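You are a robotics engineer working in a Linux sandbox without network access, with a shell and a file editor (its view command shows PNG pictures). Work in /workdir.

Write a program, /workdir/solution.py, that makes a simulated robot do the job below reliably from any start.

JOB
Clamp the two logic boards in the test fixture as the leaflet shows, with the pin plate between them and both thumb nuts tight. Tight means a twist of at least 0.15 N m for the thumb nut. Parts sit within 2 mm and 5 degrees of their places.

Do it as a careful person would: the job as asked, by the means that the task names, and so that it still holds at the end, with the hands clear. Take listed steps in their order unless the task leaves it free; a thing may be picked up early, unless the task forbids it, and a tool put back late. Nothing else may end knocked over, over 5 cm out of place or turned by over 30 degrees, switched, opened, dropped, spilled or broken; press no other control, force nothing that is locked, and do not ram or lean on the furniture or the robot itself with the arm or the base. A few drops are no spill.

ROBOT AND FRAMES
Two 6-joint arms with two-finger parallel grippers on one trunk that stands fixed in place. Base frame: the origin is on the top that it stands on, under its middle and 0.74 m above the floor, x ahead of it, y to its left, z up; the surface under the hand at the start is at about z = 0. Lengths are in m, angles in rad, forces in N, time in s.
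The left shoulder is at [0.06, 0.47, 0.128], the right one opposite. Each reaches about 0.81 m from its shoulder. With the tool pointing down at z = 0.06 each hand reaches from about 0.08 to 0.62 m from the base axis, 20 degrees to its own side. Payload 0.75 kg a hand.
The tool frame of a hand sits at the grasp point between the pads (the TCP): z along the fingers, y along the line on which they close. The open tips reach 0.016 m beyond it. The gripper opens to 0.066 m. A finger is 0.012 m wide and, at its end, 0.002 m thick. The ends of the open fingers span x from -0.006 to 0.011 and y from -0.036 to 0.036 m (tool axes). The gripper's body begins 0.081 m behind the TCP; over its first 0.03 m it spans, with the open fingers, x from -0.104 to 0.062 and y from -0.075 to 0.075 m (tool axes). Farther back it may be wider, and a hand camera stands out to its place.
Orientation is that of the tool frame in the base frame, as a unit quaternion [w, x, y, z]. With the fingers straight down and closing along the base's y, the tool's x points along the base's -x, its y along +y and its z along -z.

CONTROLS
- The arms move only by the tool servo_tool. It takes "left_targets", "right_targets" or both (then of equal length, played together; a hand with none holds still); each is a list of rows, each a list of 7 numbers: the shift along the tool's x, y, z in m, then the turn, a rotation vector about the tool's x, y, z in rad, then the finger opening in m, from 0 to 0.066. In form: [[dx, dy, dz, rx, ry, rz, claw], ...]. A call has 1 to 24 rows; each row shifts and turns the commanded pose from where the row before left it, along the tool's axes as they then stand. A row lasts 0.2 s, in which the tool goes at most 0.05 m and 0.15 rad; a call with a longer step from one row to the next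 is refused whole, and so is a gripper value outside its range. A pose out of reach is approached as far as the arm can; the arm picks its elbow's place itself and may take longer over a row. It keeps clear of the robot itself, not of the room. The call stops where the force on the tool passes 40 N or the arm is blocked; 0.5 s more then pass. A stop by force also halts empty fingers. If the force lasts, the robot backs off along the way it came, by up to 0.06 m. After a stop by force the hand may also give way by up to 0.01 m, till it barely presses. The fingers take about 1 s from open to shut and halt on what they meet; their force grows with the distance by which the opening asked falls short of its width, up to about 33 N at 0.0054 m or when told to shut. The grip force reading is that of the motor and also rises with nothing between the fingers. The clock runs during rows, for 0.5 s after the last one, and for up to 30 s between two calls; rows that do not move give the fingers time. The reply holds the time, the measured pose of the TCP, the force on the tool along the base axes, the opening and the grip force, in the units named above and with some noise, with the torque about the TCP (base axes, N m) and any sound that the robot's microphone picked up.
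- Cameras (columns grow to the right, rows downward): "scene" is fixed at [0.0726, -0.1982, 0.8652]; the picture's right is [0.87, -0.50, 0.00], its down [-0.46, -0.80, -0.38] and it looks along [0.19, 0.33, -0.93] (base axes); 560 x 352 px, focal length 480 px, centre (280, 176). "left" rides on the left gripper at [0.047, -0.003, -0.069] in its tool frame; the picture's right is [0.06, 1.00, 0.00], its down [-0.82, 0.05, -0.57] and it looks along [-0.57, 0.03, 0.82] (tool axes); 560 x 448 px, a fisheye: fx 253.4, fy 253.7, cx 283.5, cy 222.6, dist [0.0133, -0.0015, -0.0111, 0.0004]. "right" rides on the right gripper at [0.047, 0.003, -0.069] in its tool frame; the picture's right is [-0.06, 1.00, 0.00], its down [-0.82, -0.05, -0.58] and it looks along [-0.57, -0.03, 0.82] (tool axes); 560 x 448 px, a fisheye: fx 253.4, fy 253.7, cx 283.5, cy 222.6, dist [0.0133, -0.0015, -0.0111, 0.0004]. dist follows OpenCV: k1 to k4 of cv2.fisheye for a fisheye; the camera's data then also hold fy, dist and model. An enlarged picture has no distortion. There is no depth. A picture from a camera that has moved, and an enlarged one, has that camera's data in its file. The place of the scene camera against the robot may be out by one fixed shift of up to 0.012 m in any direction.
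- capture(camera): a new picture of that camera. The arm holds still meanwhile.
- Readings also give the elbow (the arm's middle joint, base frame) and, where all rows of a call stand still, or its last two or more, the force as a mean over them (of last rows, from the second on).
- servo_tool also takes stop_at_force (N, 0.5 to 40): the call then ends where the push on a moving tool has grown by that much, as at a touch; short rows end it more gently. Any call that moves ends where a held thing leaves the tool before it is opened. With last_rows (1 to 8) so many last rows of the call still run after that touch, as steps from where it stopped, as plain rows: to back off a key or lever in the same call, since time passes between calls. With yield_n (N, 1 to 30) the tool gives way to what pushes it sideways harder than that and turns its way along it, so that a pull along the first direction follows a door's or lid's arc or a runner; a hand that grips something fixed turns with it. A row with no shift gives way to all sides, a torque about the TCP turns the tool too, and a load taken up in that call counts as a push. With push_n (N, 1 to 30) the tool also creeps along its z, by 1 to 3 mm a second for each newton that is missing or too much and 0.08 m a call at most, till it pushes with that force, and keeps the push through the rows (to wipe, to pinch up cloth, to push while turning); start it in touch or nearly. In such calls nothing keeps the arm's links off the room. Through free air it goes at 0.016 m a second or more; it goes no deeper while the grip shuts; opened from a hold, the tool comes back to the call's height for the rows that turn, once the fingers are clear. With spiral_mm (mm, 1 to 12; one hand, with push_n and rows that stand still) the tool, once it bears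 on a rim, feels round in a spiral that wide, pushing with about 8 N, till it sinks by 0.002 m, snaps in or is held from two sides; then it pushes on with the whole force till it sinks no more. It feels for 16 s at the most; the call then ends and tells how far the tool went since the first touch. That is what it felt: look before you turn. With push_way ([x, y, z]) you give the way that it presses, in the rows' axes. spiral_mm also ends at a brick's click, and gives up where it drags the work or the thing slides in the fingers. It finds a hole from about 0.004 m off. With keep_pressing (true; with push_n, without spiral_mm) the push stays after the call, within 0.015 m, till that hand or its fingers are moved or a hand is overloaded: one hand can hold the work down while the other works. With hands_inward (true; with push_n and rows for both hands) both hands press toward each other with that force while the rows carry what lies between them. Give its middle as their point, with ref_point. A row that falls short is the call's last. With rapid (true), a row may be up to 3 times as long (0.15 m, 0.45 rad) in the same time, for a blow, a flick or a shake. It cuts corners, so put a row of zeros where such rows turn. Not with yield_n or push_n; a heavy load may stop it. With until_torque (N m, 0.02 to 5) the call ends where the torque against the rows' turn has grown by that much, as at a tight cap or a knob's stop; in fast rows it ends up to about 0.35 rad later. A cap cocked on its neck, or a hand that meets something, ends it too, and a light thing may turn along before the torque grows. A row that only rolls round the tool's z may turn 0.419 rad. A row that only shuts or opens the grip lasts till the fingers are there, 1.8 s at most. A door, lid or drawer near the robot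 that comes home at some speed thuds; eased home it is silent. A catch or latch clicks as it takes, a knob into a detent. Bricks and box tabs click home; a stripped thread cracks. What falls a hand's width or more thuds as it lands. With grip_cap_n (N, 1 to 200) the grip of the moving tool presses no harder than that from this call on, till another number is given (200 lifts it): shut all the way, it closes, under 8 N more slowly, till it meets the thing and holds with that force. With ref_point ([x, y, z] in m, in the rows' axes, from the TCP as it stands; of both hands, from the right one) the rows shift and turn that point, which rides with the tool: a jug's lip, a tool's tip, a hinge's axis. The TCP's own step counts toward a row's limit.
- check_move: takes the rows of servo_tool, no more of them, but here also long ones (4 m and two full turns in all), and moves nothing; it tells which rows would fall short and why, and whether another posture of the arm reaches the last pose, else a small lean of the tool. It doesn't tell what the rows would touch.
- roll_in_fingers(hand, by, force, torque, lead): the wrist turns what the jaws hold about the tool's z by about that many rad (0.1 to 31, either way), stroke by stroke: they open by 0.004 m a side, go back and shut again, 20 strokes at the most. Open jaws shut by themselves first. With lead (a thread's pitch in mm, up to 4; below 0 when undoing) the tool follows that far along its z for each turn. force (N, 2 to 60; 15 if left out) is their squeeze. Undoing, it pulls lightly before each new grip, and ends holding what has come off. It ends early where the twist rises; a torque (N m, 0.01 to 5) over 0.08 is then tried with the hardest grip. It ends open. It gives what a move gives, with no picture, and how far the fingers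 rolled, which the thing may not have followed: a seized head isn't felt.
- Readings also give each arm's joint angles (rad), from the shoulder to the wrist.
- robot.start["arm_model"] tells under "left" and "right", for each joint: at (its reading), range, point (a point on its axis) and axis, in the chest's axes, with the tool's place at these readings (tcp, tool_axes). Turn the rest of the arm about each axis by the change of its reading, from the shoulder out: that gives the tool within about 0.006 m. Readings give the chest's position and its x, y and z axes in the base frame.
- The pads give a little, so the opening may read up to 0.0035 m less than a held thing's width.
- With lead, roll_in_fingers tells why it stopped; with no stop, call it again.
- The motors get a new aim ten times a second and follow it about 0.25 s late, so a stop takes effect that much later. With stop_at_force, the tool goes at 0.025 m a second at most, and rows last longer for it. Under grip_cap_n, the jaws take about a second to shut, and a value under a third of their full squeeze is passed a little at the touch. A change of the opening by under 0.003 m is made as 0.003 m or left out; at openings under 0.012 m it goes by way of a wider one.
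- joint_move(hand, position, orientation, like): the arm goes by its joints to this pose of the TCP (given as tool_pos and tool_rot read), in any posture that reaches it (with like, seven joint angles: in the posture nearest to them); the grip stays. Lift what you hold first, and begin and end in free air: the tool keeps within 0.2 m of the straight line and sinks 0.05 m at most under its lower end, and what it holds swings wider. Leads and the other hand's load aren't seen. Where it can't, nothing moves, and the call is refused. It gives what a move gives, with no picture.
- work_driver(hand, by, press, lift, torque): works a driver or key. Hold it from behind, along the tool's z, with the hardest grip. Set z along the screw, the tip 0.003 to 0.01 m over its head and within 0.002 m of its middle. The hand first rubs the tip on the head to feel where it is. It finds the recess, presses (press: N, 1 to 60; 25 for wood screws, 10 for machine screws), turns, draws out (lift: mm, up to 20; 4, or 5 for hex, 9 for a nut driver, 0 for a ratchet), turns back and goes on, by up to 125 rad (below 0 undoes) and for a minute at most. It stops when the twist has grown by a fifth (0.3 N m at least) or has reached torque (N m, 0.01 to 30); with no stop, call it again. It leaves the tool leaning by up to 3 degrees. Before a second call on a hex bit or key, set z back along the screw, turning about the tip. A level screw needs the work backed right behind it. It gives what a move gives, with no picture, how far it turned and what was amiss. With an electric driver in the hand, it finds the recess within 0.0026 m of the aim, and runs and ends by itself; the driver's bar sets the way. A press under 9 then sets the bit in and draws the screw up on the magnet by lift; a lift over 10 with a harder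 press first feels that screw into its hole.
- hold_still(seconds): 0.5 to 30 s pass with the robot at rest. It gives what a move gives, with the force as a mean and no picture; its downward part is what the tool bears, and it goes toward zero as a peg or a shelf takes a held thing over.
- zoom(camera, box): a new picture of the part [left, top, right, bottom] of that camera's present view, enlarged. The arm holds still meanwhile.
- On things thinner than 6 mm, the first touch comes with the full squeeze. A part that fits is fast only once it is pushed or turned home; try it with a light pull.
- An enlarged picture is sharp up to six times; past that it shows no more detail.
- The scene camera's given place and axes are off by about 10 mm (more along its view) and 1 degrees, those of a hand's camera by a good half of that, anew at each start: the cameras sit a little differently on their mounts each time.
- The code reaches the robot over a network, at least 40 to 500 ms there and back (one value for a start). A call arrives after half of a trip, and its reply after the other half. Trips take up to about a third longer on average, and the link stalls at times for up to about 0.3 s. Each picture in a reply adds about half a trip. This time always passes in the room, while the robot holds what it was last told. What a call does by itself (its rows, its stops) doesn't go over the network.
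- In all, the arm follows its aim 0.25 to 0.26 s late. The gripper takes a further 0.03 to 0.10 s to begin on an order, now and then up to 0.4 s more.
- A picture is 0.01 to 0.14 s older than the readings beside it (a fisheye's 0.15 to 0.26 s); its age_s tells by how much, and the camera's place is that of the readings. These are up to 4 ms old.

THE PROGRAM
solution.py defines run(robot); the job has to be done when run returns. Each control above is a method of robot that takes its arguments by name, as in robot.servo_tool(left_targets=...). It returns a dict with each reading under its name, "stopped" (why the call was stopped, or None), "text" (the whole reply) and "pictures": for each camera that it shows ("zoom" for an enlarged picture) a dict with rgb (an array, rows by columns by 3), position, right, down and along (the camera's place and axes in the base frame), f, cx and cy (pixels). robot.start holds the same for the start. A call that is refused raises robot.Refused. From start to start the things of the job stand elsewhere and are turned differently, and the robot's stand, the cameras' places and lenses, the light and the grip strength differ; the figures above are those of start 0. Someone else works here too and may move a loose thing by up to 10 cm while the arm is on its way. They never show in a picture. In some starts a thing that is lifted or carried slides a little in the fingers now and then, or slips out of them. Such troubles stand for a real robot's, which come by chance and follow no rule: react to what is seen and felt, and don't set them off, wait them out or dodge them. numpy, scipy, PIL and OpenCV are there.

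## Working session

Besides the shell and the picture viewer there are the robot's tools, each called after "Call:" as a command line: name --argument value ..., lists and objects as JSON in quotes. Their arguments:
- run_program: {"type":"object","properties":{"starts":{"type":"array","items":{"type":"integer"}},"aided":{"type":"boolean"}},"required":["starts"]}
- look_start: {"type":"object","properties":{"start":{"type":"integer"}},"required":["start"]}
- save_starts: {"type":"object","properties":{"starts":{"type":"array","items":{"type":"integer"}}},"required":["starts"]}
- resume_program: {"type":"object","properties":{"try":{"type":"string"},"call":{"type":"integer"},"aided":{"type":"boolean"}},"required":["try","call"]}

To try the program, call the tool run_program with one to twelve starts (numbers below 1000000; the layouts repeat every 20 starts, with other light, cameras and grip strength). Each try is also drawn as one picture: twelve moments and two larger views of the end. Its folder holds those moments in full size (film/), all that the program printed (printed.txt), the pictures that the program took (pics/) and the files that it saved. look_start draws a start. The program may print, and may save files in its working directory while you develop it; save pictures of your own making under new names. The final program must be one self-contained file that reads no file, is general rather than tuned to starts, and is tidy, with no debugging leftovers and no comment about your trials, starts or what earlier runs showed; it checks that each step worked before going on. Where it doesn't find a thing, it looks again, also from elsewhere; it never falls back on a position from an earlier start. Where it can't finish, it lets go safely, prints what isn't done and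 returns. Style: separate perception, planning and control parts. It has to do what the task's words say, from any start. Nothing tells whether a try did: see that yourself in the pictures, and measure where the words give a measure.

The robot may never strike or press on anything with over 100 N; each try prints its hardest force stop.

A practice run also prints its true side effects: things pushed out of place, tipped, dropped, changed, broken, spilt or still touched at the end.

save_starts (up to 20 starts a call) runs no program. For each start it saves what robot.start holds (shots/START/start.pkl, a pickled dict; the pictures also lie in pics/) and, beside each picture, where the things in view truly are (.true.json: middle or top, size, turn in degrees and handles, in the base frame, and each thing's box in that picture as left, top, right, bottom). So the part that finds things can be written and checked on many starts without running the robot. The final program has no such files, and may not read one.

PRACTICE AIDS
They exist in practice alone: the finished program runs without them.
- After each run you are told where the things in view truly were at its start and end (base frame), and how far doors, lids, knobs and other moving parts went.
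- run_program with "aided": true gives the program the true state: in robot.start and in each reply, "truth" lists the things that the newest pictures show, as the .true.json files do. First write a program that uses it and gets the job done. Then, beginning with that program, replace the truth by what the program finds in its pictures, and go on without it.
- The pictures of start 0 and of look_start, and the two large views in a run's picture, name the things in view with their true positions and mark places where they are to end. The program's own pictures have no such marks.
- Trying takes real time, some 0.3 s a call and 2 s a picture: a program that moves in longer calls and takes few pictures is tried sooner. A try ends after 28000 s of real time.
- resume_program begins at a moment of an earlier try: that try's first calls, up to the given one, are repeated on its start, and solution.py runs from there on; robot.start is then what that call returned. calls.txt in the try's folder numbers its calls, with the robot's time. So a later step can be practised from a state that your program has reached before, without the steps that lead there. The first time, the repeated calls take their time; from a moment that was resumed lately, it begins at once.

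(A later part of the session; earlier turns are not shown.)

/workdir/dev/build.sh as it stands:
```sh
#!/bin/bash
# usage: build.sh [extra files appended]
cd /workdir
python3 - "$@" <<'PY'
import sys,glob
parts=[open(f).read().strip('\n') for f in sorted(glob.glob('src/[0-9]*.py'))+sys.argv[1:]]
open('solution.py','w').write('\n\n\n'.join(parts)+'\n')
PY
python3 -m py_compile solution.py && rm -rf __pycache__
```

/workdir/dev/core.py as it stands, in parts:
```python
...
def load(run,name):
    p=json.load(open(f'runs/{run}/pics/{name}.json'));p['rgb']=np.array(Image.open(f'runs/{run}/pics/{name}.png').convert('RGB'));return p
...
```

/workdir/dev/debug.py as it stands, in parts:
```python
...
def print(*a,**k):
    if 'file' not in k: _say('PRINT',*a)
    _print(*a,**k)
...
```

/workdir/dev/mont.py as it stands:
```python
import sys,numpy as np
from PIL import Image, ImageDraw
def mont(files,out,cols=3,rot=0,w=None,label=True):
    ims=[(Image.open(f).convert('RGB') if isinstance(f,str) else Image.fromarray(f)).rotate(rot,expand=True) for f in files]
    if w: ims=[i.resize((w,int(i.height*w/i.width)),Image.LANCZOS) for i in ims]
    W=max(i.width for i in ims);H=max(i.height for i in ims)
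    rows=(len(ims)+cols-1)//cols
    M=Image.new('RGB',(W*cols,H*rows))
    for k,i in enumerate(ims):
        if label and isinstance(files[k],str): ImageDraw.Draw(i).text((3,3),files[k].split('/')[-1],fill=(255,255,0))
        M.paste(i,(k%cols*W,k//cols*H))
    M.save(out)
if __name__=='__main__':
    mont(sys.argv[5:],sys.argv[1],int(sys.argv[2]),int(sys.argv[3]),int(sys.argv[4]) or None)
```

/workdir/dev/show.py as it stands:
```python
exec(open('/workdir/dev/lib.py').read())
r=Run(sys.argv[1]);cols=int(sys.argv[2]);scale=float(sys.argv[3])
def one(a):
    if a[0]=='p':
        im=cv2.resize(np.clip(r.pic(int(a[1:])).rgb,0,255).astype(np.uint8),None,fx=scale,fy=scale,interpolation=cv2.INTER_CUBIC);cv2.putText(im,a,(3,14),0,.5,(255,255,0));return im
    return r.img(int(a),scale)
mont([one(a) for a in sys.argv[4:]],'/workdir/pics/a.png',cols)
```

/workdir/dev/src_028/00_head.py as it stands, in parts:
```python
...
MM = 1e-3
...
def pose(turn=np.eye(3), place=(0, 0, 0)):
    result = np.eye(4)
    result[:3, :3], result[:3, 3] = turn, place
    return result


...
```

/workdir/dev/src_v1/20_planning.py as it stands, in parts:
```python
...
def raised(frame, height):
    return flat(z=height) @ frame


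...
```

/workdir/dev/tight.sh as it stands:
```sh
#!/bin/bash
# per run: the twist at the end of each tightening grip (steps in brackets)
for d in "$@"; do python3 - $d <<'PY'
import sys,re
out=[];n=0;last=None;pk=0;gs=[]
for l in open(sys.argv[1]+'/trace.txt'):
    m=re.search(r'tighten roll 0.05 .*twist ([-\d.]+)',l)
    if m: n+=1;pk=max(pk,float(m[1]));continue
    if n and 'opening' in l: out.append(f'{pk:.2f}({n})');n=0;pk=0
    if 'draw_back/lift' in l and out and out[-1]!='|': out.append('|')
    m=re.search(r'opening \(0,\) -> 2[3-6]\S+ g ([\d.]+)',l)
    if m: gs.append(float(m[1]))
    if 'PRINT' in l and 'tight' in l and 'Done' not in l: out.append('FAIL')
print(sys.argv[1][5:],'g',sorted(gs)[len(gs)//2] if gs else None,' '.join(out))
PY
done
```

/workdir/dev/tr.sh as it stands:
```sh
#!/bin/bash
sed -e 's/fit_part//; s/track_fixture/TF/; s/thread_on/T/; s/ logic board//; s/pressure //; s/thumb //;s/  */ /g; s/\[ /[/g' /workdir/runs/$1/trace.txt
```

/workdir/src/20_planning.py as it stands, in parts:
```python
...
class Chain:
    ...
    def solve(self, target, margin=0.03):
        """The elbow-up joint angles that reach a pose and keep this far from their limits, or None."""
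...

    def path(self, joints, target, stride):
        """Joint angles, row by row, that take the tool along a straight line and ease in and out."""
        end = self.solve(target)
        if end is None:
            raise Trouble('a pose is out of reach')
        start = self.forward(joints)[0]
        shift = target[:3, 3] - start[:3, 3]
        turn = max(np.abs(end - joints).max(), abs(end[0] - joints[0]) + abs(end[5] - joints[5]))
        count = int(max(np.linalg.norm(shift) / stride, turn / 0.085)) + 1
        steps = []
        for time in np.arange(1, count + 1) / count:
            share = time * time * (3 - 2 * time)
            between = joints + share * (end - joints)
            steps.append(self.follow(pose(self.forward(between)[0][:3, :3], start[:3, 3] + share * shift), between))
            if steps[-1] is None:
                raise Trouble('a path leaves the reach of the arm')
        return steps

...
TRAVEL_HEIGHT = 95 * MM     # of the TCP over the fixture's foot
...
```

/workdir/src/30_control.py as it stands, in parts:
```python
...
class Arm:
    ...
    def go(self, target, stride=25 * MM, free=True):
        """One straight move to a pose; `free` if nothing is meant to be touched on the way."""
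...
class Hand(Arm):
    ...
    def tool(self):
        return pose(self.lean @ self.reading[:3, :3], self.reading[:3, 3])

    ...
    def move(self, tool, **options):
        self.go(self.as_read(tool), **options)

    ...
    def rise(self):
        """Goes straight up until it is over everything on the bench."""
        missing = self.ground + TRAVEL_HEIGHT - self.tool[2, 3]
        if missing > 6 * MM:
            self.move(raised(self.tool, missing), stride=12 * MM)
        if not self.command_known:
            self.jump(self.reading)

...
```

View /workdir/pics/a.png

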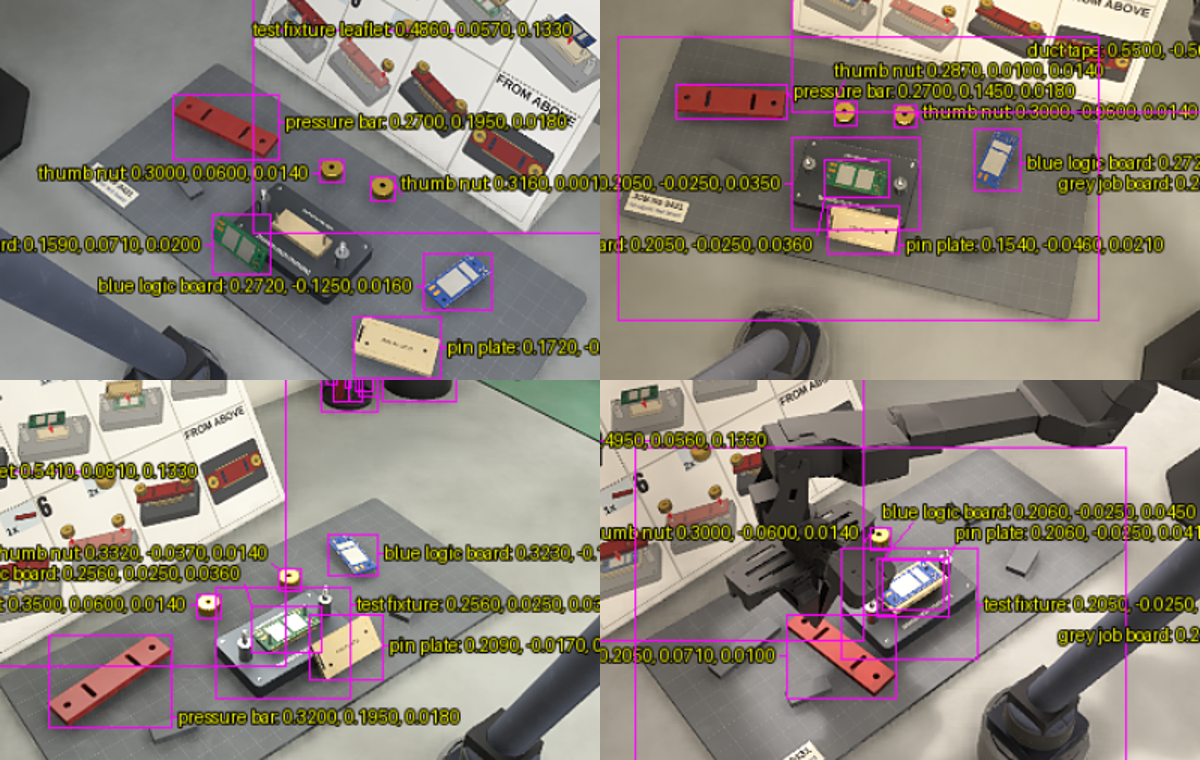

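```bash
cd /workdir && cat dev/lib.py | head -30; python3 - <<'EOF'
import pickle,numpy as np
np.set_printoptions(precision=2,suppress=True,linewidth=160)
P,L,C,M=pickle.load(open('runs/031_start6/log.pkl','rb'))
print(np.array(C[0][2]['arm_model']['right']['range']))
for n,k,o in C[-8:]:
    print(n,[x for x in k if 'targets' not in x],np.array(o.get('right_joint angles',[])),np.array(o.get('right_tool_pos',[]))*1e3,o.get('stopped'))
print(C[-2][2]['text'][-500:])
EOF
```

```text
import sys,pickle,json,glob,os
sys.path.insert(0,'/workdir/dev')
for f in sorted(glob.glob('/workdir/src/[0-9]*.py')): exec(compile(open(f).read(),f,'exec'))
from mont import mont
np.set_printoptions(suppress=True,linewidth=170,precision=2)
def toolpose(r,h):
    q=r[h+'_tool_rot'];return pose(Rotation.from_quat([q[1],q[2],q[3],q[0]]).as_matrix(),r[h+'_tool_pos'])
def overlay(v,items,scale=1.5,hid=True):
    img=np.clip(v.rgb,0,255)
    if hid: img=np.where(v.hidden[...,None]>0,img*.8+[30,0,0],img)
    img=cv2.resize(np.clip(img,0,255).astype(np.uint8),None,fx=scale,fy=scale,interpolation=cv2.INTER_CUBIC)
    for shape,T in items:
        for e in shape(inverse(T)[:3,3]/MM):
            for p in v.project(transform(T,e[0][:,0]*MM)):
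                if np.all(np.abs(p)<1e4): cv2.circle(img,tuple(int(round(((c+.5)*scale-.5)*16)) for c in p),12,(255,0,255),-1,cv2.LINE_AA,4)
    return img
def d6(a,b): return difference(a,b)/np.repeat([MM,DEG],3)
PARTS={p.name:p for p in (GREEN,PLATE,BLUE,BAR,NUT)}
class Run:
    def __init__(s,name):
        s.pics,s.log,s.calls,s.moves=pickle.load(open(f'/workdir/runs/{name}/log.pkl','rb'))
    def pic(s,k):
        p,g=s.pics[k];return View({**p,'rgb':cv2.imdecode(p['png'],1)},g)
    def view(s,i):
        e=s.log[i];v=s.pic(e[1]);v.hidden=cv2.imdecode(e[2],0) if e[2][1]==80 else 255*np.unpackbits(e[2])[:v.hidden.size].reshape(v.hidden.shape).copy();return v
    def shape(s,i):
        e=s.log[i]
        if e[0]=='fit_part': return PARTS[e[3][0]].shape
        if e[0]=='find_tool': return lambda eye:[(finger_edges(e[3][1]),GREY,1)]
        if e[0]=='track_fixture': return fixture_shape([PARTS[n if isinstance(n,str) else n[0]] for n in e[3][2]])
[[-3.05  3.05]
 [-1.82  1.22]
 [ 0.    0.  ]
 [ 0.03  3.11]
 [-3.05  3.05]
 [-1.83  2.2 ]
 [-3.05  3.05]]
servo_tool [] [ 1.2   0.86  0.    0.84  0.17  1.5  -1.98] [226.5  59.1  45.3] None
servo_tool [] [ 1.2   0.86  0.    0.84  0.17  1.5  -1.98] [225.8  58.2  44.8] None
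servo_tool [] [ 1.21  0.86  0.    0.85  0.17  1.49 -1.98] [224.9  57.9  41.6] None
servo_tool [] [ 1.21  0.86  0.    0.86  0.17  1.48 -1.98] [222.5  58.1  37.7] None
servo_tool [] [ 1.21  0.86  0.    0.87  0.17  1.47 -1.98] [222.7  57.9  34.4] None
servo_tool [] [ 1.21  0.86  0.    0.88  0.17  1.45 -1.98] [222.9  57.6  31.4] None
servo_tool ['push_n'] [ 1.22  1.    0.    0.6   0.17  1.59 -1.95] [227.3  78.9  31. ] None
servo_tool [] [ 1.22  1.01  0.    0.49  0.17  1.68 -1.93] [225.6  82.8  60.6] None
w: [0.0629, 0.468, 0.4339]
right_tool_pos: [0.2273, 0.0789, 0.031]
right_tool_rot: [-0.002, 0.996, 0.011, -0.09]
right_ft_force: [-1.7, -8.0, 3.7]
right_moment: [0.0, -0.04, -0.03]
right_grip_width: 0.0
right_grasp_force: 25.2
right_joint angles: [1.216, 1.004, 0.0, 0.604, 0.169, 1.593, -1.95]
right_elbow: [0.1589, -0.2027, 0.2391]
right joints allow a turn about the tool's z of: [4.887, -1.047]
chest position: [0.0002, 0.0, 0.1281]
chest axes: [[1.0, 0.0, 0.0], [0.0, 1.0, 0.0], [0.0, 0.0, 1.0]]
```

```bash
cd /workdir && for s in 1 4 6; do dev/tr.sh 031_start$s | sed -n '/INJECT green/,/INJECT pin/p' | grep -E "^ (--|==) green" | sed -n '1,2p;$p' | cut -c1-200 | sed 's/| fixture.*lean[^|]*//'; done
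python3 - <<'EOF'
def sub(path, old, new):
    s=open(path).read(); assert s.count(old)==1,(path,old,s.count(old)); open(path,'w').write(s.replace(old,new))
sub('src/30_control.py','''        """Goes straight up until it is over everything on the bench."""
        missing = self.ground + TRAVEL_HEIGHT - self.tool[2, 3]
        if missing > 6 * MM:
            self.move(raised(self.tool, missing), stride=12 * MM)
''','''        """Goes straight up until it is over everything on the bench."""
        missing = self.ground + TRAVEL_HEIGHT - self.tool[2, 3]
        if missing > 6 * MM:
            self.go(self.chain.within_reach(raised(self.reading, missing)), stride=12 * MM)
''')
sub('src/20_planning.py','''    def path(self, joints, target, stride):''','''    def within_reach(self, target):
        """A pose, drawn in a little toward the shoulder if it lies too far out."""
        inward = (self.shoulder - target[:3, 3]) * (1, 1, 0)
        nearer = (pose(place=share * inward) @ target for share in (0, 0.02, 0.05, 0.1))
        return next((frame for frame in nearer if self.solve(frame) is not None), target)

    def path(self, joints, target, stride):''')
EOF
grep -n "def take" -A26 src/40_job.py
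```

```text
 -- green in fixture [-45.4 32.1 21.1] tilt [-0.1 -0.8] | in hand [19.6 0.3 57.8]
 -- green in fixture [-44.1 28.9 33.4] tilt [-0.3 -1.3] | in hand [27.3 -1. 18.5]
 == green in fixture [0.4 -0.3 27.8] tilt [0.2 -0.8] yaw -0.0 | in hand [24.8 -1.1 44.5]
 -- green in fixture [-45. 18.6 18. ] tilt [0.1 -0.2] | in hand [11.6 0.4 60.6]
 -- green in fixture [-42.4 16.3 34.5] tilt [-0.1 -0.6] | in hand [25.9 -0.6 22.2]
 == green in fixture [0.3 0.4 27.7] tilt [-0. -0.1] yaw 0.1 | in hand [19.6 -1.4 47.2]
 -- green in fixture [-46.5 28.3 19.4] tilt [-0.4 -0.8] | in hand [20.1 -0.1 61.2]
 -- green in fixture [-46. 28.6 31.2] tilt [-0.7 -0.3] | in hand [26.2 0.2 19.6]
 == green in fixture [0.2 -0.3 27.6] tilt [-0. -0.5] yaw 0.0 | in hand [21.7 -0.1 43.5]
108:    def take(self, plan):
109-        """Grips a loose part, lifts it a little and measures how it lies in the fingers."""
110-        hand, thing, part = plan.hand, plan.thing, plan.thing.part
111-        self.bench.loose.remove(thing)
112-        hand.opening = clear_opening(part)
113-        base, middle = gripped_as(part, thing.frame), middle_of(part, thing.frame)
114-        highest = STUD_TOP if room_at([middle], hand.fixture, []) < 18 * MM else DECK
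115-        hover = max(middle[2] + part.size[2] / 2 + 8 * MM, hand.ground + highest + 4 * MM)
116-        self.reach(hand, base @ flat(z=hover - base[2, 3] - part.grip_height) @ plan.grip, 2 * MM, 3 * MM)
117-        thing.frame = self.bench.follow(hand, part, thing.frame)
118-        if self.home is None or (tilt_of(thing.frame) < 6 * DEG and thing.frame[2, 3] < hand.ground + 14 * MM):
119-            self.home = levelled(thing.frame)
120-        if not self.straddle(plan):
121-            self.drag_clear(plan)
122-            raise Trouble('there was no room for the fingers')
123-        self.close_on(hand, part)
124-        self.held = inverse(hand.tool) @ thing.frame
125-        self.held[1, 3] -= middle_of(part, self.held)[1]
126-        hand.lift(15 * MM)
127-        self.held = inverse(hand.tool) @ self.bench.follow(hand, part, hand.tool @ self.held)
128-        if tilt_of(plan.grip @ self.held) > 8 * DEG or (plan.grip @ self.held)[2, 3] < -8 * MM:
129-            raise Trouble('it sits badly in the fingers')
130-
131-    @staticmethod
132-    def straddle(plan):
133-        """Lowers the fingers beside a part, closer to it if they meet something. Tells whether they got there."""
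134-        hand, part = plan.hand, plan.thing.part
```

```bash
cd /workdir && dev/build.sh dev/debug.py && awk 'length>120{print FILENAME": "FNR": "length}' src/*.py
```

```text
(no output)
```

Call:
run_program --starts '[200,201,202,203,213,216,217,219,224,227,230,235]'

```text
start 200: the program ran to its end; ended at 643 s after 540 calls; force stops 0; side effects: none; picture: runs/032_start200/film.png
truly, at the start (base frame, m): green logic board middle [0.235, 0.175, 0.016], turned -104.0 degrees; pin plate middle [0.222, -0.12, 0.017], turned -69.0 degrees; blue logic board middle [0.322, -0.125, 0.016], turned -12.0 degrees; pressure bar middle [0.32, 0.195, 0.018], turned -81.0 degrees; thumb nut middle [0.332, 0.069, 0.014], turned 100.0 degrees; thumb nut middle [0.35, -0.01, 0.014], turned 90.0 degrees; test fixture middle [0.255, 0.025, 0.035], turned -90.0 degrees; grey job board middle [0.28, 0.025, 0.007], turned -90.0 degrees; test fixture leaflet middle [0.529, 0.055, 0.133], turned -88.0 degrees; pencil middle [0.603, -0.369, 0.089], turned -29.0 degrees; pen middle [0.606, -0.4, 0.075], turned 29.0 degrees
truly, at the end (base frame, m): green logic board middle [0.255, 0.025, 0.036], turned -91.0 degrees; pin plate middle [0.255, 0.026, 0.041], turned -91.0 degrees; blue logic board middle [0.255, 0.025, 0.045], turned -91.0 degrees; pressure bar middle [0.255, 0.025, 0.051], turned -90.0 degrees; thumb nut middle [0.256, 0.078, 0.063], turned -125.0 degrees; thumb nut middle [0.255, -0.026, 0.063], turned -165.0 degrees; pencil middle [0.603, -0.369, 0.089], turned -29.0 degrees; pen middle [0.606, -0.4, 0.075], turned 29.0 degrees; marker pen middle [0.633, -0.368, 0.072], turned 17.0 degrees; pen middle [0.629, -0.413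, 0.075], turned 91.0 degrees; pencil middle [0.658, -0.4, 0.089], turned 150.0 degrees; pen pot middle [0.631, -0.385, 0.049], turned -90.0 degrees; test fixture leaflet middle [0.529, 0.055, 0.133], turned -88.0 degrees; duct tape middle [0.6, -0.51, 0.024], turned -90.0 degrees; test fixture middle [0.255, 0.026, 0.035], turned -91.0 degrees; grey job board middle [0.28, 0.025, 0.007], turned -90.0 degrees
Done: the boards are clamped and both thumb nuts are tight.

start 201: the program ran to its end; ended at 719 s after 558 calls; force stops 0; side effects: none; picture: runs/032_start201/film.png
truly, at the start (base frame, m): green logic board middle [0.185, 0.125, 0.016], turned -104.0 degrees; pin plate middle [0.172, -0.17, 0.017], turned -69.0 degrees; blue logic board middle [0.272, -0.175, 0.016], turned -12.0 degrees; pressure bar middle [0.27, 0.145, 0.018], turned -81.0 degrees; thumb nut middle [0.287, 0.01, 0.014], turned 124.0 degrees; thumb nut middle [0.3, -0.06, 0.014], turned 90.0 degrees; test fixture leaflet middle [0.477, -0.108, 0.133], turned -93.0 degrees; test fixture middle [0.205, -0.025, 0.035], turned -90.0 degrees; grey job board middle [0.23, -0.025, 0.007], turned -90.0 degrees; pencil middle [0.553, -0.419, 0.089], turned -29.0 degrees; pen middle [0.556, -0.45, 0.075], turned 29.0 degrees; marker pen middle [0.583, -0.418, 0.072], turned 17.0 degrees; pen middle [0.605, -0.421, 0.075], turned -152.0 degrees; pen pot middle [0.581, -0.435, 0.049], turned -90.0 degrees; pen middle [0.579, -0.463, 0.075], turned 91.0 degrees; pencil middle [0.608, -0.45, 0.089], turned 150.0 degrees
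truly, at the end (base frame, m): green logic board middle [0.204, -0.025, 0.036], turned -90.0 degrees; pin plate middle [0.205, -0.025, 0.041], turned -90.0 degrees; blue logic board middle [0.205, -0.025, 0.045], turned -90.0 degrees; pressure bar middle [0.204, -0.025, 0.051], turned -90.0 degrees; thumb nut middle [0.205, 0.027, 0.063], turned -90.0 degrees; thumb nut middle [0.204, -0.077, 0.063], turned -163.0 degrees; pencil middle [0.553, -0.419, 0.089], turned -29.0 degrees; pen middle [0.556, -0.45, 0.075], turned 29.0 degrees; test fixture leaflet middle [0.477, -0.108, 0.133], turned -93.0 degrees; marker pen middle [0.583, -0.418, 0.072], turned 17.0 degrees; pen middle [0.579, -0.463, 0.075], turned 91.0 degrees; tissue box middle [0.55, 0.505, 0.085], turned -82.0 degrees; pen middle [0.605, -0.421, 0.075], turned -152.0 degrees; pencil middle [0.608, -0.45, 0.089], turned 150.0 degrees; pen pot middle [0.581, -0.435, 0.049], turned -90.0 degrees; duct tape middle [0.55, -0.56, 0.024], turned -90.0 degrees
Done: the boards are clamped and both thumb nuts are tight.

start 202: the program ran to its end; ended at 699 s after 534 calls; force stops 0; side effects: none; picture: runs/032_start202/film.png
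truly, at the start (base frame, m): green logic board middle [0.135, 0.125, 0.016], turned -104.0 degrees; pin plate middle [0.122, -0.17, 0.017], turned -69.0 degrees; blue logic board middle [0.222, -0.175, 0.016], turned -12.0 degrees; pressure bar middle [0.22, 0.145, 0.018], turned -81.0 degrees; thumb nut middle [0.256, -0.006, 0.014], turned 159.0 degrees; thumb nut middle [0.25, -0.06, 0.014], turned 90.0 degrees; test fixture leaflet middle [0.44, -0.031, 0.133], turned -92.0 degrees; pencil middle [0.503, -0.419, 0.089], turned -29.0 degrees; grey job board middle [0.18, -0.025, 0.007], turned -90.0 degrees; test fixture middle [0.155, -0.025, 0.035], turned -90.0 degrees; pen pot middle [0.531, -0.434, 0.049], turned -90.0 degrees; duct tape middle [0.5, -0.56, 0.024], turned -90.0 degrees
truly, at the end (base frame, m): green logic board middle [0.155, -0.027, 0.036], turned -90.0 degrees; pin plate middle [0.154, -0.027, 0.041], turned -90.0 degrees; blue logic board middle [0.155, -0.026, 0.045], turned -90.0 degrees; pressure bar middle [0.155, -0.026, 0.051], turned -91.0 degrees; thumb nut middle [0.155, 0.025, 0.063], turned -112.0 degrees; thumb nut middle [0.154, -0.079, 0.063], turned 131.0 degrees; pencil middle [0.503, -0.419, 0.089], turned -29.0 degrees; marker pen middle [0.533, -0.418, 0.072], turned 17.0 degrees; pen middle [0.555, -0.421, 0.075], turned -152.0 degrees; pencil middle [0.558, -0.45, 0.089], turned 150.0 degrees; tissue box middle [0.5, 0.505, 0.085], turned -82.0 degrees; pen pot middle [0.531, -0.434, 0.049], turned -90.0 degrees; test fixture leaflet middle [0.44, -0.031, 0.133], turned -92.0 degrees; duct tape middle [0.5, -0.56, 0.024], turned -90.0 degrees; grey job board middle [0.18, -0.026, 0.007], turned -90.0 degrees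; test fixture middle [0.154, -0.027, 0.035], turned -90.0 degrees
Done: the boards are clamped and both thumb nuts are tight.

start 203: the program ran to its end; ended at 676 s after 557 calls; force stops 0; side effects: none; picture: runs/032_start203/film.png
truly, at the start (base frame, m): green logic board middle [0.185, 0.125, 0.016], turned -104.0 degrees; pin plate middle [0.172, -0.17, 0.017], turned -69.0 degrees; blue logic board middle [0.272, -0.175, 0.016], turned -12.0 degrees; pressure bar middle [0.27, 0.145, 0.018], turned -81.0 degrees; thumb nut middle [0.31, -0.006, 0.014], turned 53.0 degrees; thumb nut middle [0.3, -0.06, 0.014], turned 90.0 degrees; test fixture leaflet middle [0.494, 0.008, 0.133], turned -84.0 degrees; test fixture middle [0.205, -0.025, 0.035], turned -90.0 degrees; grey job board middle [0.23, -0.025, 0.007], turned -90.0 degrees; pencil middle [0.553, -0.419, 0.089], turned -29.0 degrees; pen middle [0.556, -0.45, 0.075], turned 29.0 degrees; marker pen middle [0.583, -0.418, 0.072], turned 17.0 degrees; pen middle [0.605, -0.421, 0.075], turned -152.0 degrees
truly, at the end (base frame, m): green logic board middle [0.205, -0.025, 0.036], turned -90.0 degrees; pin plate middle [0.205, -0.024, 0.041], turned -90.0 degrees; blue logic board middle [0.205, -0.024, 0.045], turned -90.0 degrees; pressure bar middle [0.205, -0.024, 0.051], turned -90.0 degrees; thumb nut middle [0.205, 0.028, 0.063], turned -162.0 degrees; thumb nut middle [0.205, -0.076, 0.063], turned 131.0 degrees; pencil middle [0.553, -0.419, 0.089], turned -29.0 degrees; pen middle [0.556, -0.45, 0.075], turned 29.0 degrees; marker pen middle [0.583, -0.418, 0.072], turned 17.0 degrees; pen middle [0.58, -0.462, 0.075], turned 91.0 degrees; pen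 middle [0.605, -0.421, 0.075], turned -152.0 degrees; tissue box middle [0.55, 0.505, 0.085], turned -82.0 degrees; pencil middle [0.608, -0.45, 0.089], turned 150.0 degrees; pen pot middle [0.581, -0.434, 0.049], turned -90.0 degrees; duct tape middle [0.55, -0.56, 0.024], turned -90.0 degrees; test fixture leaflet middle [0.494, 0.008, 0.133], turned -84.0 degrees
Done: the boards are clamped and both thumb nuts are tight.

start 213: the program ran to its end; ended at 799 s after 592 calls; force stops 0; side effects: none; picture: runs/032_start213/film.png
truly, at the start (base frame, m): green logic board middle [0.185, 0.175, 0.016], turned -104.0 degrees; pin plate middle [0.172, -0.12, 0.017], turned -69.0 degrees; blue logic board middle [0.272, -0.125, 0.016], turned -12.0 degrees; pressure bar middle [0.27, 0.195, 0.018], turned -81.0 degrees; thumb nut middle [0.3, 0.06, 0.014], turned 90.0 degrees; thumb nut middle [0.316, 0.001, 0.014], turned -115.0 degrees; test fixture leaflet middle [0.486, 0.057, 0.133], turned -94.0 degrees; test fixture middle [0.205, 0.025, 0.035], turned -90.0 degrees; grey job board middle [0.23, 0.025, 0.007], turned -90.0 degrees; pen middle [0.556, -0.4, 0.075], turned 29.0 degrees; pen pot middle [0.581, -0.384, 0.049], turned -90.0 degrees
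truly, at the end (base frame, m): pin plate middle [0.205, 0.025, 0.041], turned -90.0 degrees; blue logic board middle [0.205, 0.025, 0.045], turned -90.0 degrees; pressure bar middle [0.205, 0.026, 0.051], turned -90.0 degrees; thumb nut middle [0.206, 0.078, 0.063], turned -105.0 degrees; thumb nut middle [0.205, -0.026, 0.063], turned -114.0 degrees; pencil middle [0.553, -0.369, 0.089], turned -29.0 degrees; pen middle [0.556, -0.4, 0.075], turned 29.0 degrees; marker pen middle [0.583, -0.368, 0.072], turned 17.0 degrees; pen middle [0.58, -0.412, 0.075], turned 91.0 degrees; pen middle [0.605, -0.371, 0.075], turned -152.0 degrees; pencil middle [0.608, -0.4, 0.089], turned 150.0 degrees; pen pot middle [0.581, -0.384, 0.049], turned -90.0 degrees; test fixture leaflet middle [0.486, 0.057, 0.133], turned -94.0 degrees; duct tape middle [0.55, -0.51, 0.024], turned -90.0 degrees; tissue box middle [0.55, 0.555, 0.085], turned -82.0 degrees; test fixture middle [0.205, 0.026, 0.035], turned -90.0 degrees
pressure bar: the left arm stopped in row 6 (left hand): the held thing left the tool; the commanded pose is now the measured one
thumb nut: lost sight of the thumb nut
Done: the boards are clamped and both thumb nuts are tight.

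start 216: the program ran to its end; ended at 679 s after 564 calls; force stops 0; side effects: none; picture: runs/032_start216/film.png
truly, at the start (base frame, m): green logic board middle [0.185, 0.125, 0.016], turned -104.0 degrees; pin plate middle [0.172, -0.17, 0.017], turned -69.0 degrees; blue logic board middle [0.272, -0.175, 0.016], turned -12.0 degrees; pressure bar middle [0.27, 0.145, 0.018], turned -81.0 degrees; thumb nut middle [0.3, 0.01, 0.014], turned 90.0 degrees; thumb nut middle [0.3, -0.06, 0.014], turned 90.0 degrees; test fixture leaflet middle [0.494, 0.07, 0.133], turned -87.0 degrees; test fixture middle [0.205, -0.025, 0.035], turned -90.0 degrees; grey job board middle [0.23, -0.025, 0.007], turned -90.0 degrees; pencil middle [0.553, -0.419, 0.089], turned -29.0 degrees; pen middle [0.556, -0.45, 0.075], turned 29.0 degrees; pen pot middle [0.581, -0.435, 0.049], turned -90.0 degrees; pen middle [0.579, -0.463, 0.075], turned 91.0 degrees
truly, at the end (base frame, m): green logic board middle [0.204, -0.026, 0.036], turned -91.0 degrees; pin plate middle [0.204, -0.026, 0.041], turned -91.0 degrees; blue logic board middle [0.204, -0.026, 0.045], turned -91.0 degrees; pressure bar middle [0.204, -0.027, 0.051], turned -91.0 degrees; thumb nut middle [0.204, 0.026, 0.063], turned -51.0 degrees; thumb nut middle [0.203, -0.078, 0.063], turned 122.0 degrees; pencil middle [0.553, -0.419, 0.089], turned -29.0 degrees; pen middle [0.556, -0.45, 0.075], turned 29.0 degrees; marker pen middle [0.583, -0.418, 0.072], turned 17.0 degrees; pen middle [0.605, -0.421, 0.075], turned -152.0 degrees; tissue box middle [0.55, 0.505, 0.085], turned -82.0 degrees; pencil middle [0.608, -0.45, 0.089], turned 150.0 degrees; pen pot middle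 [0.581, -0.435, 0.049], turned -90.0 degrees; test fixture leaflet middle [0.494, 0.07, 0.133], turned -87.0 degrees; duct tape middle [0.55, -0.56, 0.024], turned -90.0 degrees; test fixture middle [0.204, -0.026, 0.035], turned -91.0 degrees
Done: the boards are clamped and both thumb nuts are tight.

start 217: the program ran to its end; ended at 639 s after 550 calls; force stops 0; side effects: none; picture: runs/032_start217/film.png
truly, at the start (base frame, m): green logic board middle [0.235, 0.175, 0.016], turned -104.0 degrees; pin plate middle [0.222, -0.12, 0.017], turned -69.0 degrees; blue logic board middle [0.322, -0.125, 0.016], turned -12.0 degrees; pressure bar middle [0.32, 0.195, 0.018], turned -81.0 degrees; thumb nut middle [0.35, 0.06, 0.014], turned 90.0 degrees; thumb nut middle [0.337, -0.025, 0.014], turned 129.0 degrees; test fixture leaflet middle [0.543, -0.014, 0.133], turned -84.0 degrees; test fixture middle [0.255, 0.025, 0.035], turned -90.0 degrees; grey job board middle [0.28, 0.025, 0.007], turned -90.0 degrees; pencil middle [0.603, -0.369, 0.089], turned -29.0 degrees; marker pen middle [0.633, -0.368, 0.072], turned 17.0 degrees; pen middle [0.606, -0.4, 0.075], turned 29.0 degrees
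truly, at the end (base frame, m): green logic board middle [0.255, 0.025, 0.036], turned -90.0 degrees; pin plate middle [0.254, 0.025, 0.041], turned -90.0 degrees; blue logic board middle [0.255, 0.025, 0.045], turned -90.0 degrees; pressure bar middle [0.255, 0.026, 0.051], turned -90.0 degrees; thumb nut middle [0.255, 0.077, 0.063], turned -45.0 degrees; thumb nut middle [0.254, -0.027, 0.063], turned 176.0 degrees; pencil middle [0.603, -0.369, 0.089], turned -29.0 degrees; pen middle [0.606, -0.4, 0.075], turned 29.0 degrees; marker pen middle [0.633, -0.368, 0.072], turned 17.0 degrees; pen middle [0.63, -0.412, 0.075], turned 91.0 degrees; pen middle [0.655, -0.371, 0.075], turned -152.0 degrees; pencil middle [0.658, -0.4, 0.089], turned 150.0 degrees; pen pot middle [0.631, -0.384, 0.049], turned -90.0 degrees; duct tape middle [0.6, -0.51, 0.024], turned -90.0 degrees; test fixture middle [0.255, 0.025, 0.035], turned -90.0 degrees; tissue box middle [0.6, 0.555, 0.085], turned -82.0 degrees
Done: the boards are clamped and both thumb nuts are tight.

start 219: the program ran to its end; ended at 849 s after 621 calls; force stops 0; side effects: none; picture: runs/032_start219/film.png
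truly, at the start (base frame, m): green logic board middle [0.185, 0.125, 0.016], turned -104.0 degrees; pin plate middle [0.172, -0.17, 0.017], turned -69.0 degrees; blue logic board middle [0.272, -0.175, 0.016], turned -12.0 degrees; pressure bar middle [0.27, 0.145, 0.018], turned -81.0 degrees; thumb nut middle [0.292, 0.036, 0.014], turned -130.0 degrees; thumb nut middle [0.286, -0.088, 0.014], turned -161.0 degrees; test fixture leaflet middle [0.488, -0.088, 0.133], turned -89.0 degrees; test fixture middle [0.205, -0.025, 0.035], turned -90.0 degrees; grey job board middle [0.23, -0.025, 0.007], turned -90.0 degrees; pencil middle [0.553, -0.419, 0.089], turned -29.0 degrees; marker pen middle [0.583, -0.418, 0.072], turned 17.0 degrees; pen middle [0.556, -0.45, 0.075], turned 29.0 degrees; pen middle [0.605, -0.421, 0.075], turned -152.0 degrees; pen pot middle [0.581, -0.435, 0.049], turned -90.0 degrees; pen middle [0.579, -0.463, 0.075], turned 91.0 degrees; pencil middle [0.608, -0.45, 0.089], turned 150.0 degrees
truly, at the end (base frame, m): green logic board middle [0.205, -0.025, 0.036], turned -91.0 degrees; pin plate middle [0.205, -0.026, 0.041], turned -90.0 degrees; blue logic board middle [0.204, -0.025, 0.045], turned -90.0 degrees; pressure bar middle [0.205, -0.025, 0.051], turned -91.0 degrees; thumb nut middle [0.205, 0.026, 0.063], turned 63.0 degrees; thumb nut middle [0.204, -0.078, 0.063], turned -116.0 degrees; pencil middle [0.553, -0.419, 0.089], turned -29.0 degrees; marker pen middle [0.583, -0.418, 0.072], turned 17.0 degrees; test fixture leaflet middle [0.488, -0.088, 0.133], turned -89.0 degrees; tissue box middle [0.55, 0.505, 0.085], turned -82.0 degrees; pen middle [0.605, -0.421, 0.075], turned -152.0 degrees; pen pot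 middle [0.581, -0.435, 0.049], turned -90.0 degrees; duct tape middle [0.55, -0.56, 0.024], turned -90.0 degrees; test fixture middle [0.205, -0.026, 0.035], turned -91.0 degrees; grey job board middle [0.23, -0.025, 0.007], turned -90.0 degrees
green logic board: lost sight of the fixture
green logic board: lost sight of the fixture
Done: the boards are clamped and both thumb nuts are tight.

start 224: the program ran to its end; ended at 649 s after 559 calls; force stops 0; side effects: none; picture: runs/032_start224/film.png
truly, at the start (base frame, m): green logic board middle [0.235, 0.175, 0.016], turned -104.0 degrees; pin plate middle [0.222, -0.12, 0.017], turned -69.0 degrees; blue logic board middle [0.322, -0.125, 0.016], turned -12.0 degrees; pressure bar middle [0.32, 0.195, 0.018], turned -81.0 degrees; thumb nut middle [0.35, 0.06, 0.014], turned 90.0 degrees; thumb nut middle [0.331, -0.037, 0.014], turned -103.0 degrees; test fixture middle [0.255, 0.025, 0.035], turned -90.0 degrees; test fixture leaflet middle [0.541, 0.081, 0.133], turned -83.0 degrees; grey job board middle [0.28, 0.025, 0.007], turned -90.0 degrees; pencil middle [0.603, -0.369, 0.089], turned -29.0 degrees; pen middle [0.606, -0.4, 0.075], turned 29.0 degrees; marker pen middle [0.633, -0.368, 0.072], turned 17.0 degrees; pen middle [0.655, -0.371, 0.075], turned -152.0 degrees; pen pot middle [0.631, -0.385, 0.049], turned -90.0 degrees; pen middle [0.629, -0.413, 0.075], turned 91.0 degrees; pencil middle [0.658, -0.4, 0.089], turned 150.0 degrees
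truly, at the end (base frame, m): green logic board middle [0.255, 0.024, 0.036], turned -91.0 degrees; pin plate middle [0.255, 0.024, 0.041], turned -91.0 degrees; blue logic board middle [0.255, 0.024, 0.045], turned -91.0 degrees; pressure bar middle [0.254, 0.024, 0.051], turned -91.0 degrees; thumb nut middle [0.255, 0.076, 0.063], turned -58.0 degrees; thumb nut middle [0.254, -0.028, 0.063], turned -61.0 degrees; pencil middle [0.603, -0.369, 0.089], turned -29.0 degrees; pen middle [0.606, -0.4, 0.075], turned 29.0 degrees; pen middle [0.629, -0.413, 0.075], turned 91.0 degrees; marker pen middle [0.633, -0.368, 0.072], turned 17.0 degrees; test fixture leaflet middle [0.541, 0.081, 0.133], turned -83.0 degrees; pen middle [0.655, -0.371, 0.075], turned -152.0 degrees; pencil middle [0.658, -0.4, 0.089], turned 150.0 degrees; pen pot middle [0.631, -0.385, 0.049], turned -90.0 degrees; test fixture middle [0.255, 0.024, 0.035], turned -91.0 degrees; duct tape middle [0.6, -0.51, 0.024], turned -90.0 degrees
Done: the boards are clamped and both thumb nuts are tight.

start 227: the program ran to its end; ended at 704 s after 577 calls; force stops 0; side effects: none; picture: runs/032_start227/film.png
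truly, at the start (base frame, m): green logic board middle [0.185, 0.125, 0.016], turned -104.0 degrees; pin plate middle [0.172, -0.17, 0.017], turned -69.0 degrees; blue logic board middle [0.272, -0.175, 0.016], turned -12.0 degrees; pressure bar middle [0.27, 0.145, 0.018], turned -81.0 degrees; thumb nut middle [0.302, -0.009, 0.014], turned -120.0 degrees; thumb nut middle [0.315, -0.07, 0.014], turned 28.0 degrees; test fixture leaflet middle [0.476, 0.039, 0.133], turned -93.0 degrees; test fixture middle [0.205, -0.025, 0.035], turned -90.0 degrees; grey job board middle [0.23, -0.025, 0.007], turned -90.0 degrees; pencil middle [0.553, -0.419, 0.089], turned -29.0 degrees; pen middle [0.556, -0.45, 0.075], turned 29.0 degrees
truly, at the end (base frame, m): green logic board middle [0.204, -0.025, 0.036], turned -90.0 degrees; pin plate middle [0.204, -0.025, 0.041], turned -90.0 degrees; blue logic board middle [0.204, -0.025, 0.045], turned -90.0 degrees; pressure bar middle [0.205, -0.024, 0.051], turned -90.0 degrees; thumb nut middle [0.204, -0.077, 0.063], turned -116.0 degrees; thumb nut middle [0.205, 0.027, 0.063], turned 78.0 degrees; pencil middle [0.553, -0.419, 0.089], turned -29.0 degrees; marker pen middle [0.583, -0.418, 0.072], turned 17.0 degrees; pen middle [0.605, -0.421, 0.075], turned -152.0 degrees; pencil middle [0.608, -0.45, 0.089], turned 150.0 degrees; pen pot middle [0.581, -0.434, 0.049], turned -90.0 degrees; tissue box middle [0.55, 0.505, 0.085], turned -82.0 degrees; test fixture leaflet middle [0.476, 0.039, 0.133], turned -93.0 degrees; duct tape middle [0.55, -0.56, 0.024], turned -90.0 degrees; test fixture middle [0.204, -0.025, 0.035], turned -90.0 degrees; grey job board middle [0.23, -0.025, 0.007], turned -90.0 degrees
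Done: the boards are clamped and both thumb nuts are tight.

start 230: the program ran to its end; ended at 937 s after 575 calls; force stops 0; side effects: none; picture: runs/032_start230/film.png
truly, at the start (base frame, m): green logic board middle [0.135, 0.125, 0.016], turned -104.0 degrees; pin plate middle [0.122, -0.17, 0.017], turned -69.0 degrees; blue logic board middle [0.222, -0.175, 0.016], turned -12.0 degrees; pressure bar middle [0.22, 0.145, 0.018], turned -81.0 degrees; thumb nut middle [0.25, 0.01, 0.014], turned 90.0 degrees; thumb nut middle [0.246, -0.078, 0.014], turned -125.0 degrees; test fixture leaflet middle [0.438, -0.018, 0.133], turned -86.0 degrees; grey job board middle [0.18, -0.025, 0.007], turned -90.0 degrees; test fixture middle [0.155, -0.025, 0.035], turned -90.0 degrees; pencil middle [0.503, -0.419, 0.089], turned -29.0 degrees; marker pen middle [0.533, -0.418, 0.072], turned 17.0 degrees; pen middle [0.555, -0.421, 0.075], turned -152.0 degrees; pen pot middle [0.531, -0.435, 0.049], turned -90.0 degrees; pencil middle [0.558, -0.45, 0.089], turned 150.0 degrees; pen middle [0.529, -0.463, 0.075], turned 91.0 degrees; tissue box middle [0.5, 0.505, 0.085], turned -82.0 degrees
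truly, at the end (base frame, m): pin plate middle [0.155, -0.025, 0.041], turned -91.0 degrees; blue logic board middle [0.155, -0.025, 0.045], turned -91.0 degrees; pressure bar middle [0.155, -0.024, 0.051], turned -91.0 degrees; thumb nut middle [0.155, 0.027, 0.063], turned -141.0 degrees; thumb nut middle [0.154, -0.077, 0.063], turned -39.0 degrees; pen middle [0.555, -0.421, 0.075], turned -152.0 degrees; tissue box middle [0.5, 0.505, 0.085], turned -82.0 degrees; pen pot middle [0.531, -0.435, 0.049], turned -90.0 degrees; duct tape middle [0.5, -0.56, 0.024], turned -90.0 degrees; test fixture leaflet middle [0.438, -0.018, 0.133], turned -86.0 degrees; grey job board middle [0.18, -0.025, 0.007], turned -90.0 degrees; test fixture middle [0.155, -0.025, 0.035], turned -91.0 degrees
thumb nut: lost sight of the thumb nut
Done: the boards are clamped and both thumb nuts are tight.

start 235: the program ran to its end; ended at 863 s after 569 calls; force stops 0; side effects: none; picture: runs/032_start235/film.png
truly, at the start (base frame, m): green logic board middle [0.185, 0.225, 0.016], turned -104.0 degrees; pin plate middle [0.172, -0.07, 0.017], turned -69.0 degrees; blue logic board middle [0.272, -0.075, 0.016], turned -12.0 degrees; pressure bar middle [0.27, 0.245, 0.018], turned -81.0 degrees; thumb nut middle [0.3, 0.11, 0.014], turned 90.0 degrees; thumb nut middle [0.286, 0.017, 0.014], turned -123.0 degrees; pen middle [0.556, -0.35, 0.075], turned 29.0 degrees; duct tape middle [0.55, -0.46, 0.024], turned -90.0 degrees; pen middle [0.579, -0.363, 0.075], turned 91.0 degrees; pencil middle [0.608, -0.35, 0.089], turned 150.0 degrees; marker pen middle [0.583, -0.318, 0.072], turned 17.0 degrees; pen pot middle [0.581, -0.335, 0.049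], turned -90.0 degrees; test fixture leaflet middle [0.492, 0.048, 0.133], turned -96.0 degrees; test fixture middle [0.205, 0.075, 0.035], turned -90.0 degrees; grey job board middle [0.23, 0.075, 0.007], turned -90.0 degrees; bench supply middle [0.405, -0.795, 0.075], turned -90.0 degrees
truly, at the end (base frame, m): green logic board middle [0.203, 0.077, 0.036], turned -92.0 degrees; pin plate middle [0.203, 0.076, 0.041], turned -91.0 degrees; blue logic board middle [0.204, 0.076, 0.045], turned -91.0 degrees; pressure bar middle [0.203, 0.077, 0.051], turned -92.0 degrees; thumb nut middle [0.205, 0.129, 0.063], turned -60.0 degrees; thumb nut middle [0.202, 0.025, 0.063], turned 109.0 degrees; pencil middle [0.553, -0.319, 0.089], turned -29.0 degrees; pen middle [0.556, -0.35, 0.075], turned 29.0 degrees; pen middle [0.579, -0.363, 0.075], turned 91.0 degrees; marker pen middle [0.583, -0.318, 0.072], turned 17.0 degrees; pencil middle [0.608, -0.35, 0.089], turned 150.0 degrees; pen middle [0.605, -0.321, 0.075], turned -152.0 degrees; pen pot middle [0.581, -0.335, 0.049], turned -90.0 degrees; duct tape middle [0.55, -0.46, 0.024], turned -90.0 degrees; test fixture leaflet middle [0.492, 0.048, 0.133], turned -96.0 degrees; test fixture middle [0.203, 0.077, 0.035], turned -91.0 degrees
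Done: the boards are clamped and both thumb nuts are tight.
```

```bash
cd /workdir && dev/tr.sh 032_start219 | grep -n -B7 -A3 "PRINT.*lost sight" | cut -c1-170 | head -40; dev/tr.sh 032_start219 | grep -E "acquire|find_tool" | cut -c1-150|head -20; for s in 213 230; do dev/tr.sh 032_start$s | grep -B4 -A8 "PRINT.*lost sight" | grep -E "#|PRINT" | cut -c1-150; done; dev/tight.sh runs/032*
```

```text
44- #26 pic29@46 take/follow: green [0.7 -0. 0.1 1. -0.1 0. ] n=172 share=0.85
45- -- green in fixture [-149.1 -21.6 26.5] tilt [2.2 -0.5] | in hand [3.8 -0. 11.7]
46-[47] l T/travel/rise step [0. 0. 56.9] miss [-0.2 1.4 -1.8] F [0.6 0.4 -0.6] p -2.2 w 29.0
47-[48] l T/travel step [20.9 -150.4 1.8] miss [-0.3 -0.3 -0.1] F [-1.7 4.8 -1.4] p -3.0 w 29.0
48-[49] l T/travel step [0.3 0.3 -20.4] miss [-0.5 -0.3 -1.3] F [0.3 -0.8 0.2] p 0.0 w 29.0
49- #27 pic30@50 T/sight/follow: green [-0.1 -0. 0.1 -0.1 0.1 0.1] n=177 share=0.87
50- #28 pic31@51 T/sight:TF [0.6 -0.7 1.1 -0.3 0.1 -0.3] n=61 share=0.42
51:PRINT green: lost sight of the fixture
52-[52] l let_go/put_down/travel/rise step [0. 0. 21.8] miss [0.3 -0.8 -0.4] F [0. 0.3 -1.4] p -1.6 w 29.0
53-[53] l let_go/put_down/travel step [-20.6 151. 0.4] miss [0.3 -0.1 -0.5] F [0.6 -3.5 -0.2] p -0.4 w 29.0
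54-[54] l let_go/put_down/travel step [-0.3 0.1 -62.9] miss [0.6 -0.6 1.1] F [0.1 -1.3 1.4] p 0.0 w 29.0
--
75- #34 pic37@74 take/follow: green [0.3 -0. 0.2 1.2 -0. -0.1] n=176 share=0.86
76- -- green in fixture [-143.7 -26.9 34.2] tilt [1. -2.1] | in hand [3.3 -0. 10.8]
77-[75] l T/travel/rise step [0. 0. 50.1] miss [0.1 0.6 -1. ] F [-0.8 0. -0.7] p -2.5 w 29.0
78-[76] l T/travel step [30.2 -143.7 1. ] miss [-0.7 -0.5 0.6] F [-0.7 4.6 -0.6] p -2.4 w 29.0
79-[77] l T/travel step [0.7 0.5 -22. ] miss [0. 0.6 -0.4] F [-0.6 -1.1 0.6] p 0.0 w 29.0
80- #35 pic38@78 T/sight/follow: green [-0.1 -0. 0.1 0. 0. 0.1] n=176 share=0.86
81- #36 pic39@79 T/sight:TF [8.1 -9.8 6.3 0.7 -1.3 -1.4] n=67 share=0.51
82:PRINT green: lost sight of the fixture
83-[80] l let_go/put_down/travel/rise step [0. 0. 21.8] miss [0. -0.4 -2. ] F [-0.2 -0.1 -2.4] p -3.0 w 29.0
84-[81] l let_go/put_down/travel step [-30.7 143.9 2. ] miss [1.1 -0.3 -0.5] F [1.1 -2.9 -1. ] p -1.6 w 29.0
85-[82] l let_go/put_down/travel step [-1.1 0.3 -56.5] miss [-0.2 0.1 0.6] F [-0.1 -0.9 0.7] p 0.0 w 29.0
 #0 pic3@5 run/run/run/survey:find_tool [-3.2 2.2 6. -0.1 -0. -0.1] n=106 share=0.98
 #1 pic4@6 run/run/run/survey:acquire_fixture [29.7 7.7 -40.5 -2.2 -3.6 179.4] n=89 share=0.35
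 #2 pic5@7 run/run/run/survey:acquire_fixture [-2.5 -0.3 2. -4. -2.1 -179.9] n=203 share=0.80
 #12 pic13@16 run/run/run/survey:acquire_fixture [1.8 0.1 0.3 0.4 0.5 0. ] n=192 share=0.87
 #13 pic15@20 run/run/run/survey:find_tool [-6. 5.2 7.4 0.1 -0. -0. ] n=107 share=0.99
 #14 pic16@21 run/run/run/survey:acquire_fixture [-10.8 -6.6 -39.1 -1. -4.5 0.5] n=88 share=0.35
 #15 pic17@22 run/run/run/survey:acquire_fixture [-0.1 0.6 -5.2 2.9 0.6 0.8] n=145 share=0.57
 #16 pic19@25 run/run/run/survey:find_tool [0. 0. 0. 0.1 0. 0. ] n=100 share=0.93
 #17 pic20@26 run/run/run/survey:acquire_fixture [1.5 -1.7 8.2 -5.5 -0.4 0.6] n=55 share=0.22
 #18 pic21@27 run/run/run/survey:acquire_fixture [2.7 0. -11.7 1.8 3.9 0.3] n=122 share=0.52
 #19 pic22@28 run/run/run/survey:acquire_fixture [10.4 -7.8 -11.5 -0.1 6.1 -1.2] n=103 share=0.41
 #20 pic24@31 run/run/run/survey:find_tool [0. 0. 0. 0.1 0. 0.1] n=108 share=1.00
 #21 pic25@32 run/run/run/survey:acquire_fixture [6.3 -2.6 -13.2 3.8 2.1 -0. ] n=193 share=0.76
 #22 pic26@34 run/run/run/survey:acquire_fixture [-0.4 -0.4 -1.4 -0.2 -5.6 -0.8] n=109 share=0.64
 #29 pic33@61 run/search_fixture:acquire_fixture [-7.8 -7.4 -22.8 -6.3 -1.2 -3.2] n=86 share=0.34
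 #30 pic34@62 run/search_fixture:acquire_fixture [-0.5 -1.6 -9.3 -1.1 1.4 0.8] n=154 share=0.61
 #37 pic41@89 run/search_fixture:acquire_fixture [-8.9 -6.1 -23.6 -2.9 -1.8 1.6] n=84 share=0.33
 #38 pic42@90 run/search_fixture:acquire_fixture [-6.7 0.2 4.4 1.6 2.2 0.8] n=204 share=0.80
 #106 pic104@399 approach/identify/find_part: nut [0. -0.3 7.2 3.3 2.3 -0.1] n=131 share=0.91
 #107 pic105@401 take/follow: nut [0.7 2. -4.6 -1.8 -0.3 0. ] n=15 share=0.09
PRINT nut: lost sight of the thumb nut
 #108 pic107@406 approach/search/identify/find_part: nut [25.8 8.5 -46.4 0.9 6.5 0.1] n=56 share=0.33
 #109 pic108@407 approach/search/identify/find_part: nut [2.8 -1.5 -10.8 0.1 19.3 0.7] n=63 share=0.38
 #110 pic109@408 approach/search/identify/find_part: nut [5.7 -1.4 -13.1 -0.1 1.3 0. ] n=137 share=0.82
 #111 pic110@411 approach/identify/find_part: nut [-1.2 0.7 -2. 1.4 3.1 -0.6] n=113 share=0.78
 #82 pic79@194 approach/identify/find_part: nut [0.3 -1.6 3.4 -1.2 0.6 0. ] n=131 share=0.78
 #83 pic80@196 take/follow: nut [3.4 -9.6 11.9 -0.9 -21.9 -0.2] n=10 share=0.07
PRINT nut: lost sight of the thumb nut
 #84 pic81@201 approach/identify/find_part: nut [-1.5 -5.4 13.2 0.5 1. 0.1] n=140 share=0.83
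 #85 pic82@203 take/follow: nut [-0.8 -0.6 1.5 -0.3 -0.5 0. ] n=139 share=0.83
032_start200 g 32.9 0.28(6) 0.37(7) | 0.34(4) 0.27(4) |
032_start201 g 32.1 0.33(3) 0.30(3) | 0.28(4) 0.34(2) |
032_start202 g 33.0 0.28(7) 0.28(1) | 0.31(1) 0.26(1) |
032_start203 g 26.9 0.26(5) 0.30(5) | 0.27(6) 0.31(7) |
032_start213 g 33.1 0.28(7) 0.29(8) | 0.28(6) 0.32(7) |
032_start216 g 33.0 0.29(1) 0.30(1) | 0.32(8) 0.35(1) |
032_start217 g 33.2 0.30(1) 0.29(1) | 0.28(1) 0.34(1) |
032_start219 g 28.0 0.26(8) 0.32(9) | 0.26(2) 0.29(1) |
032_start224 g 33.0 0.26(1) 0.29(2) | 0.30(5) 0.30(6) |
032_start227 g 33.1 0.30(7) 0.31(8) | 0.32(4) 0.33(4) |
032_start230 g 33.2 0.34(7) 0.35(8) | 0.31(6) 0.27(6) |
032_start235 g 24.0 0.31(13) 0.27(3) | 0.31(5) 0.27(5) |
```

```bash
cd /workdir && python3 dev/show.py 032_start219 3 1.0 15 18 21 22 30 12
```

```text
(no output)
```

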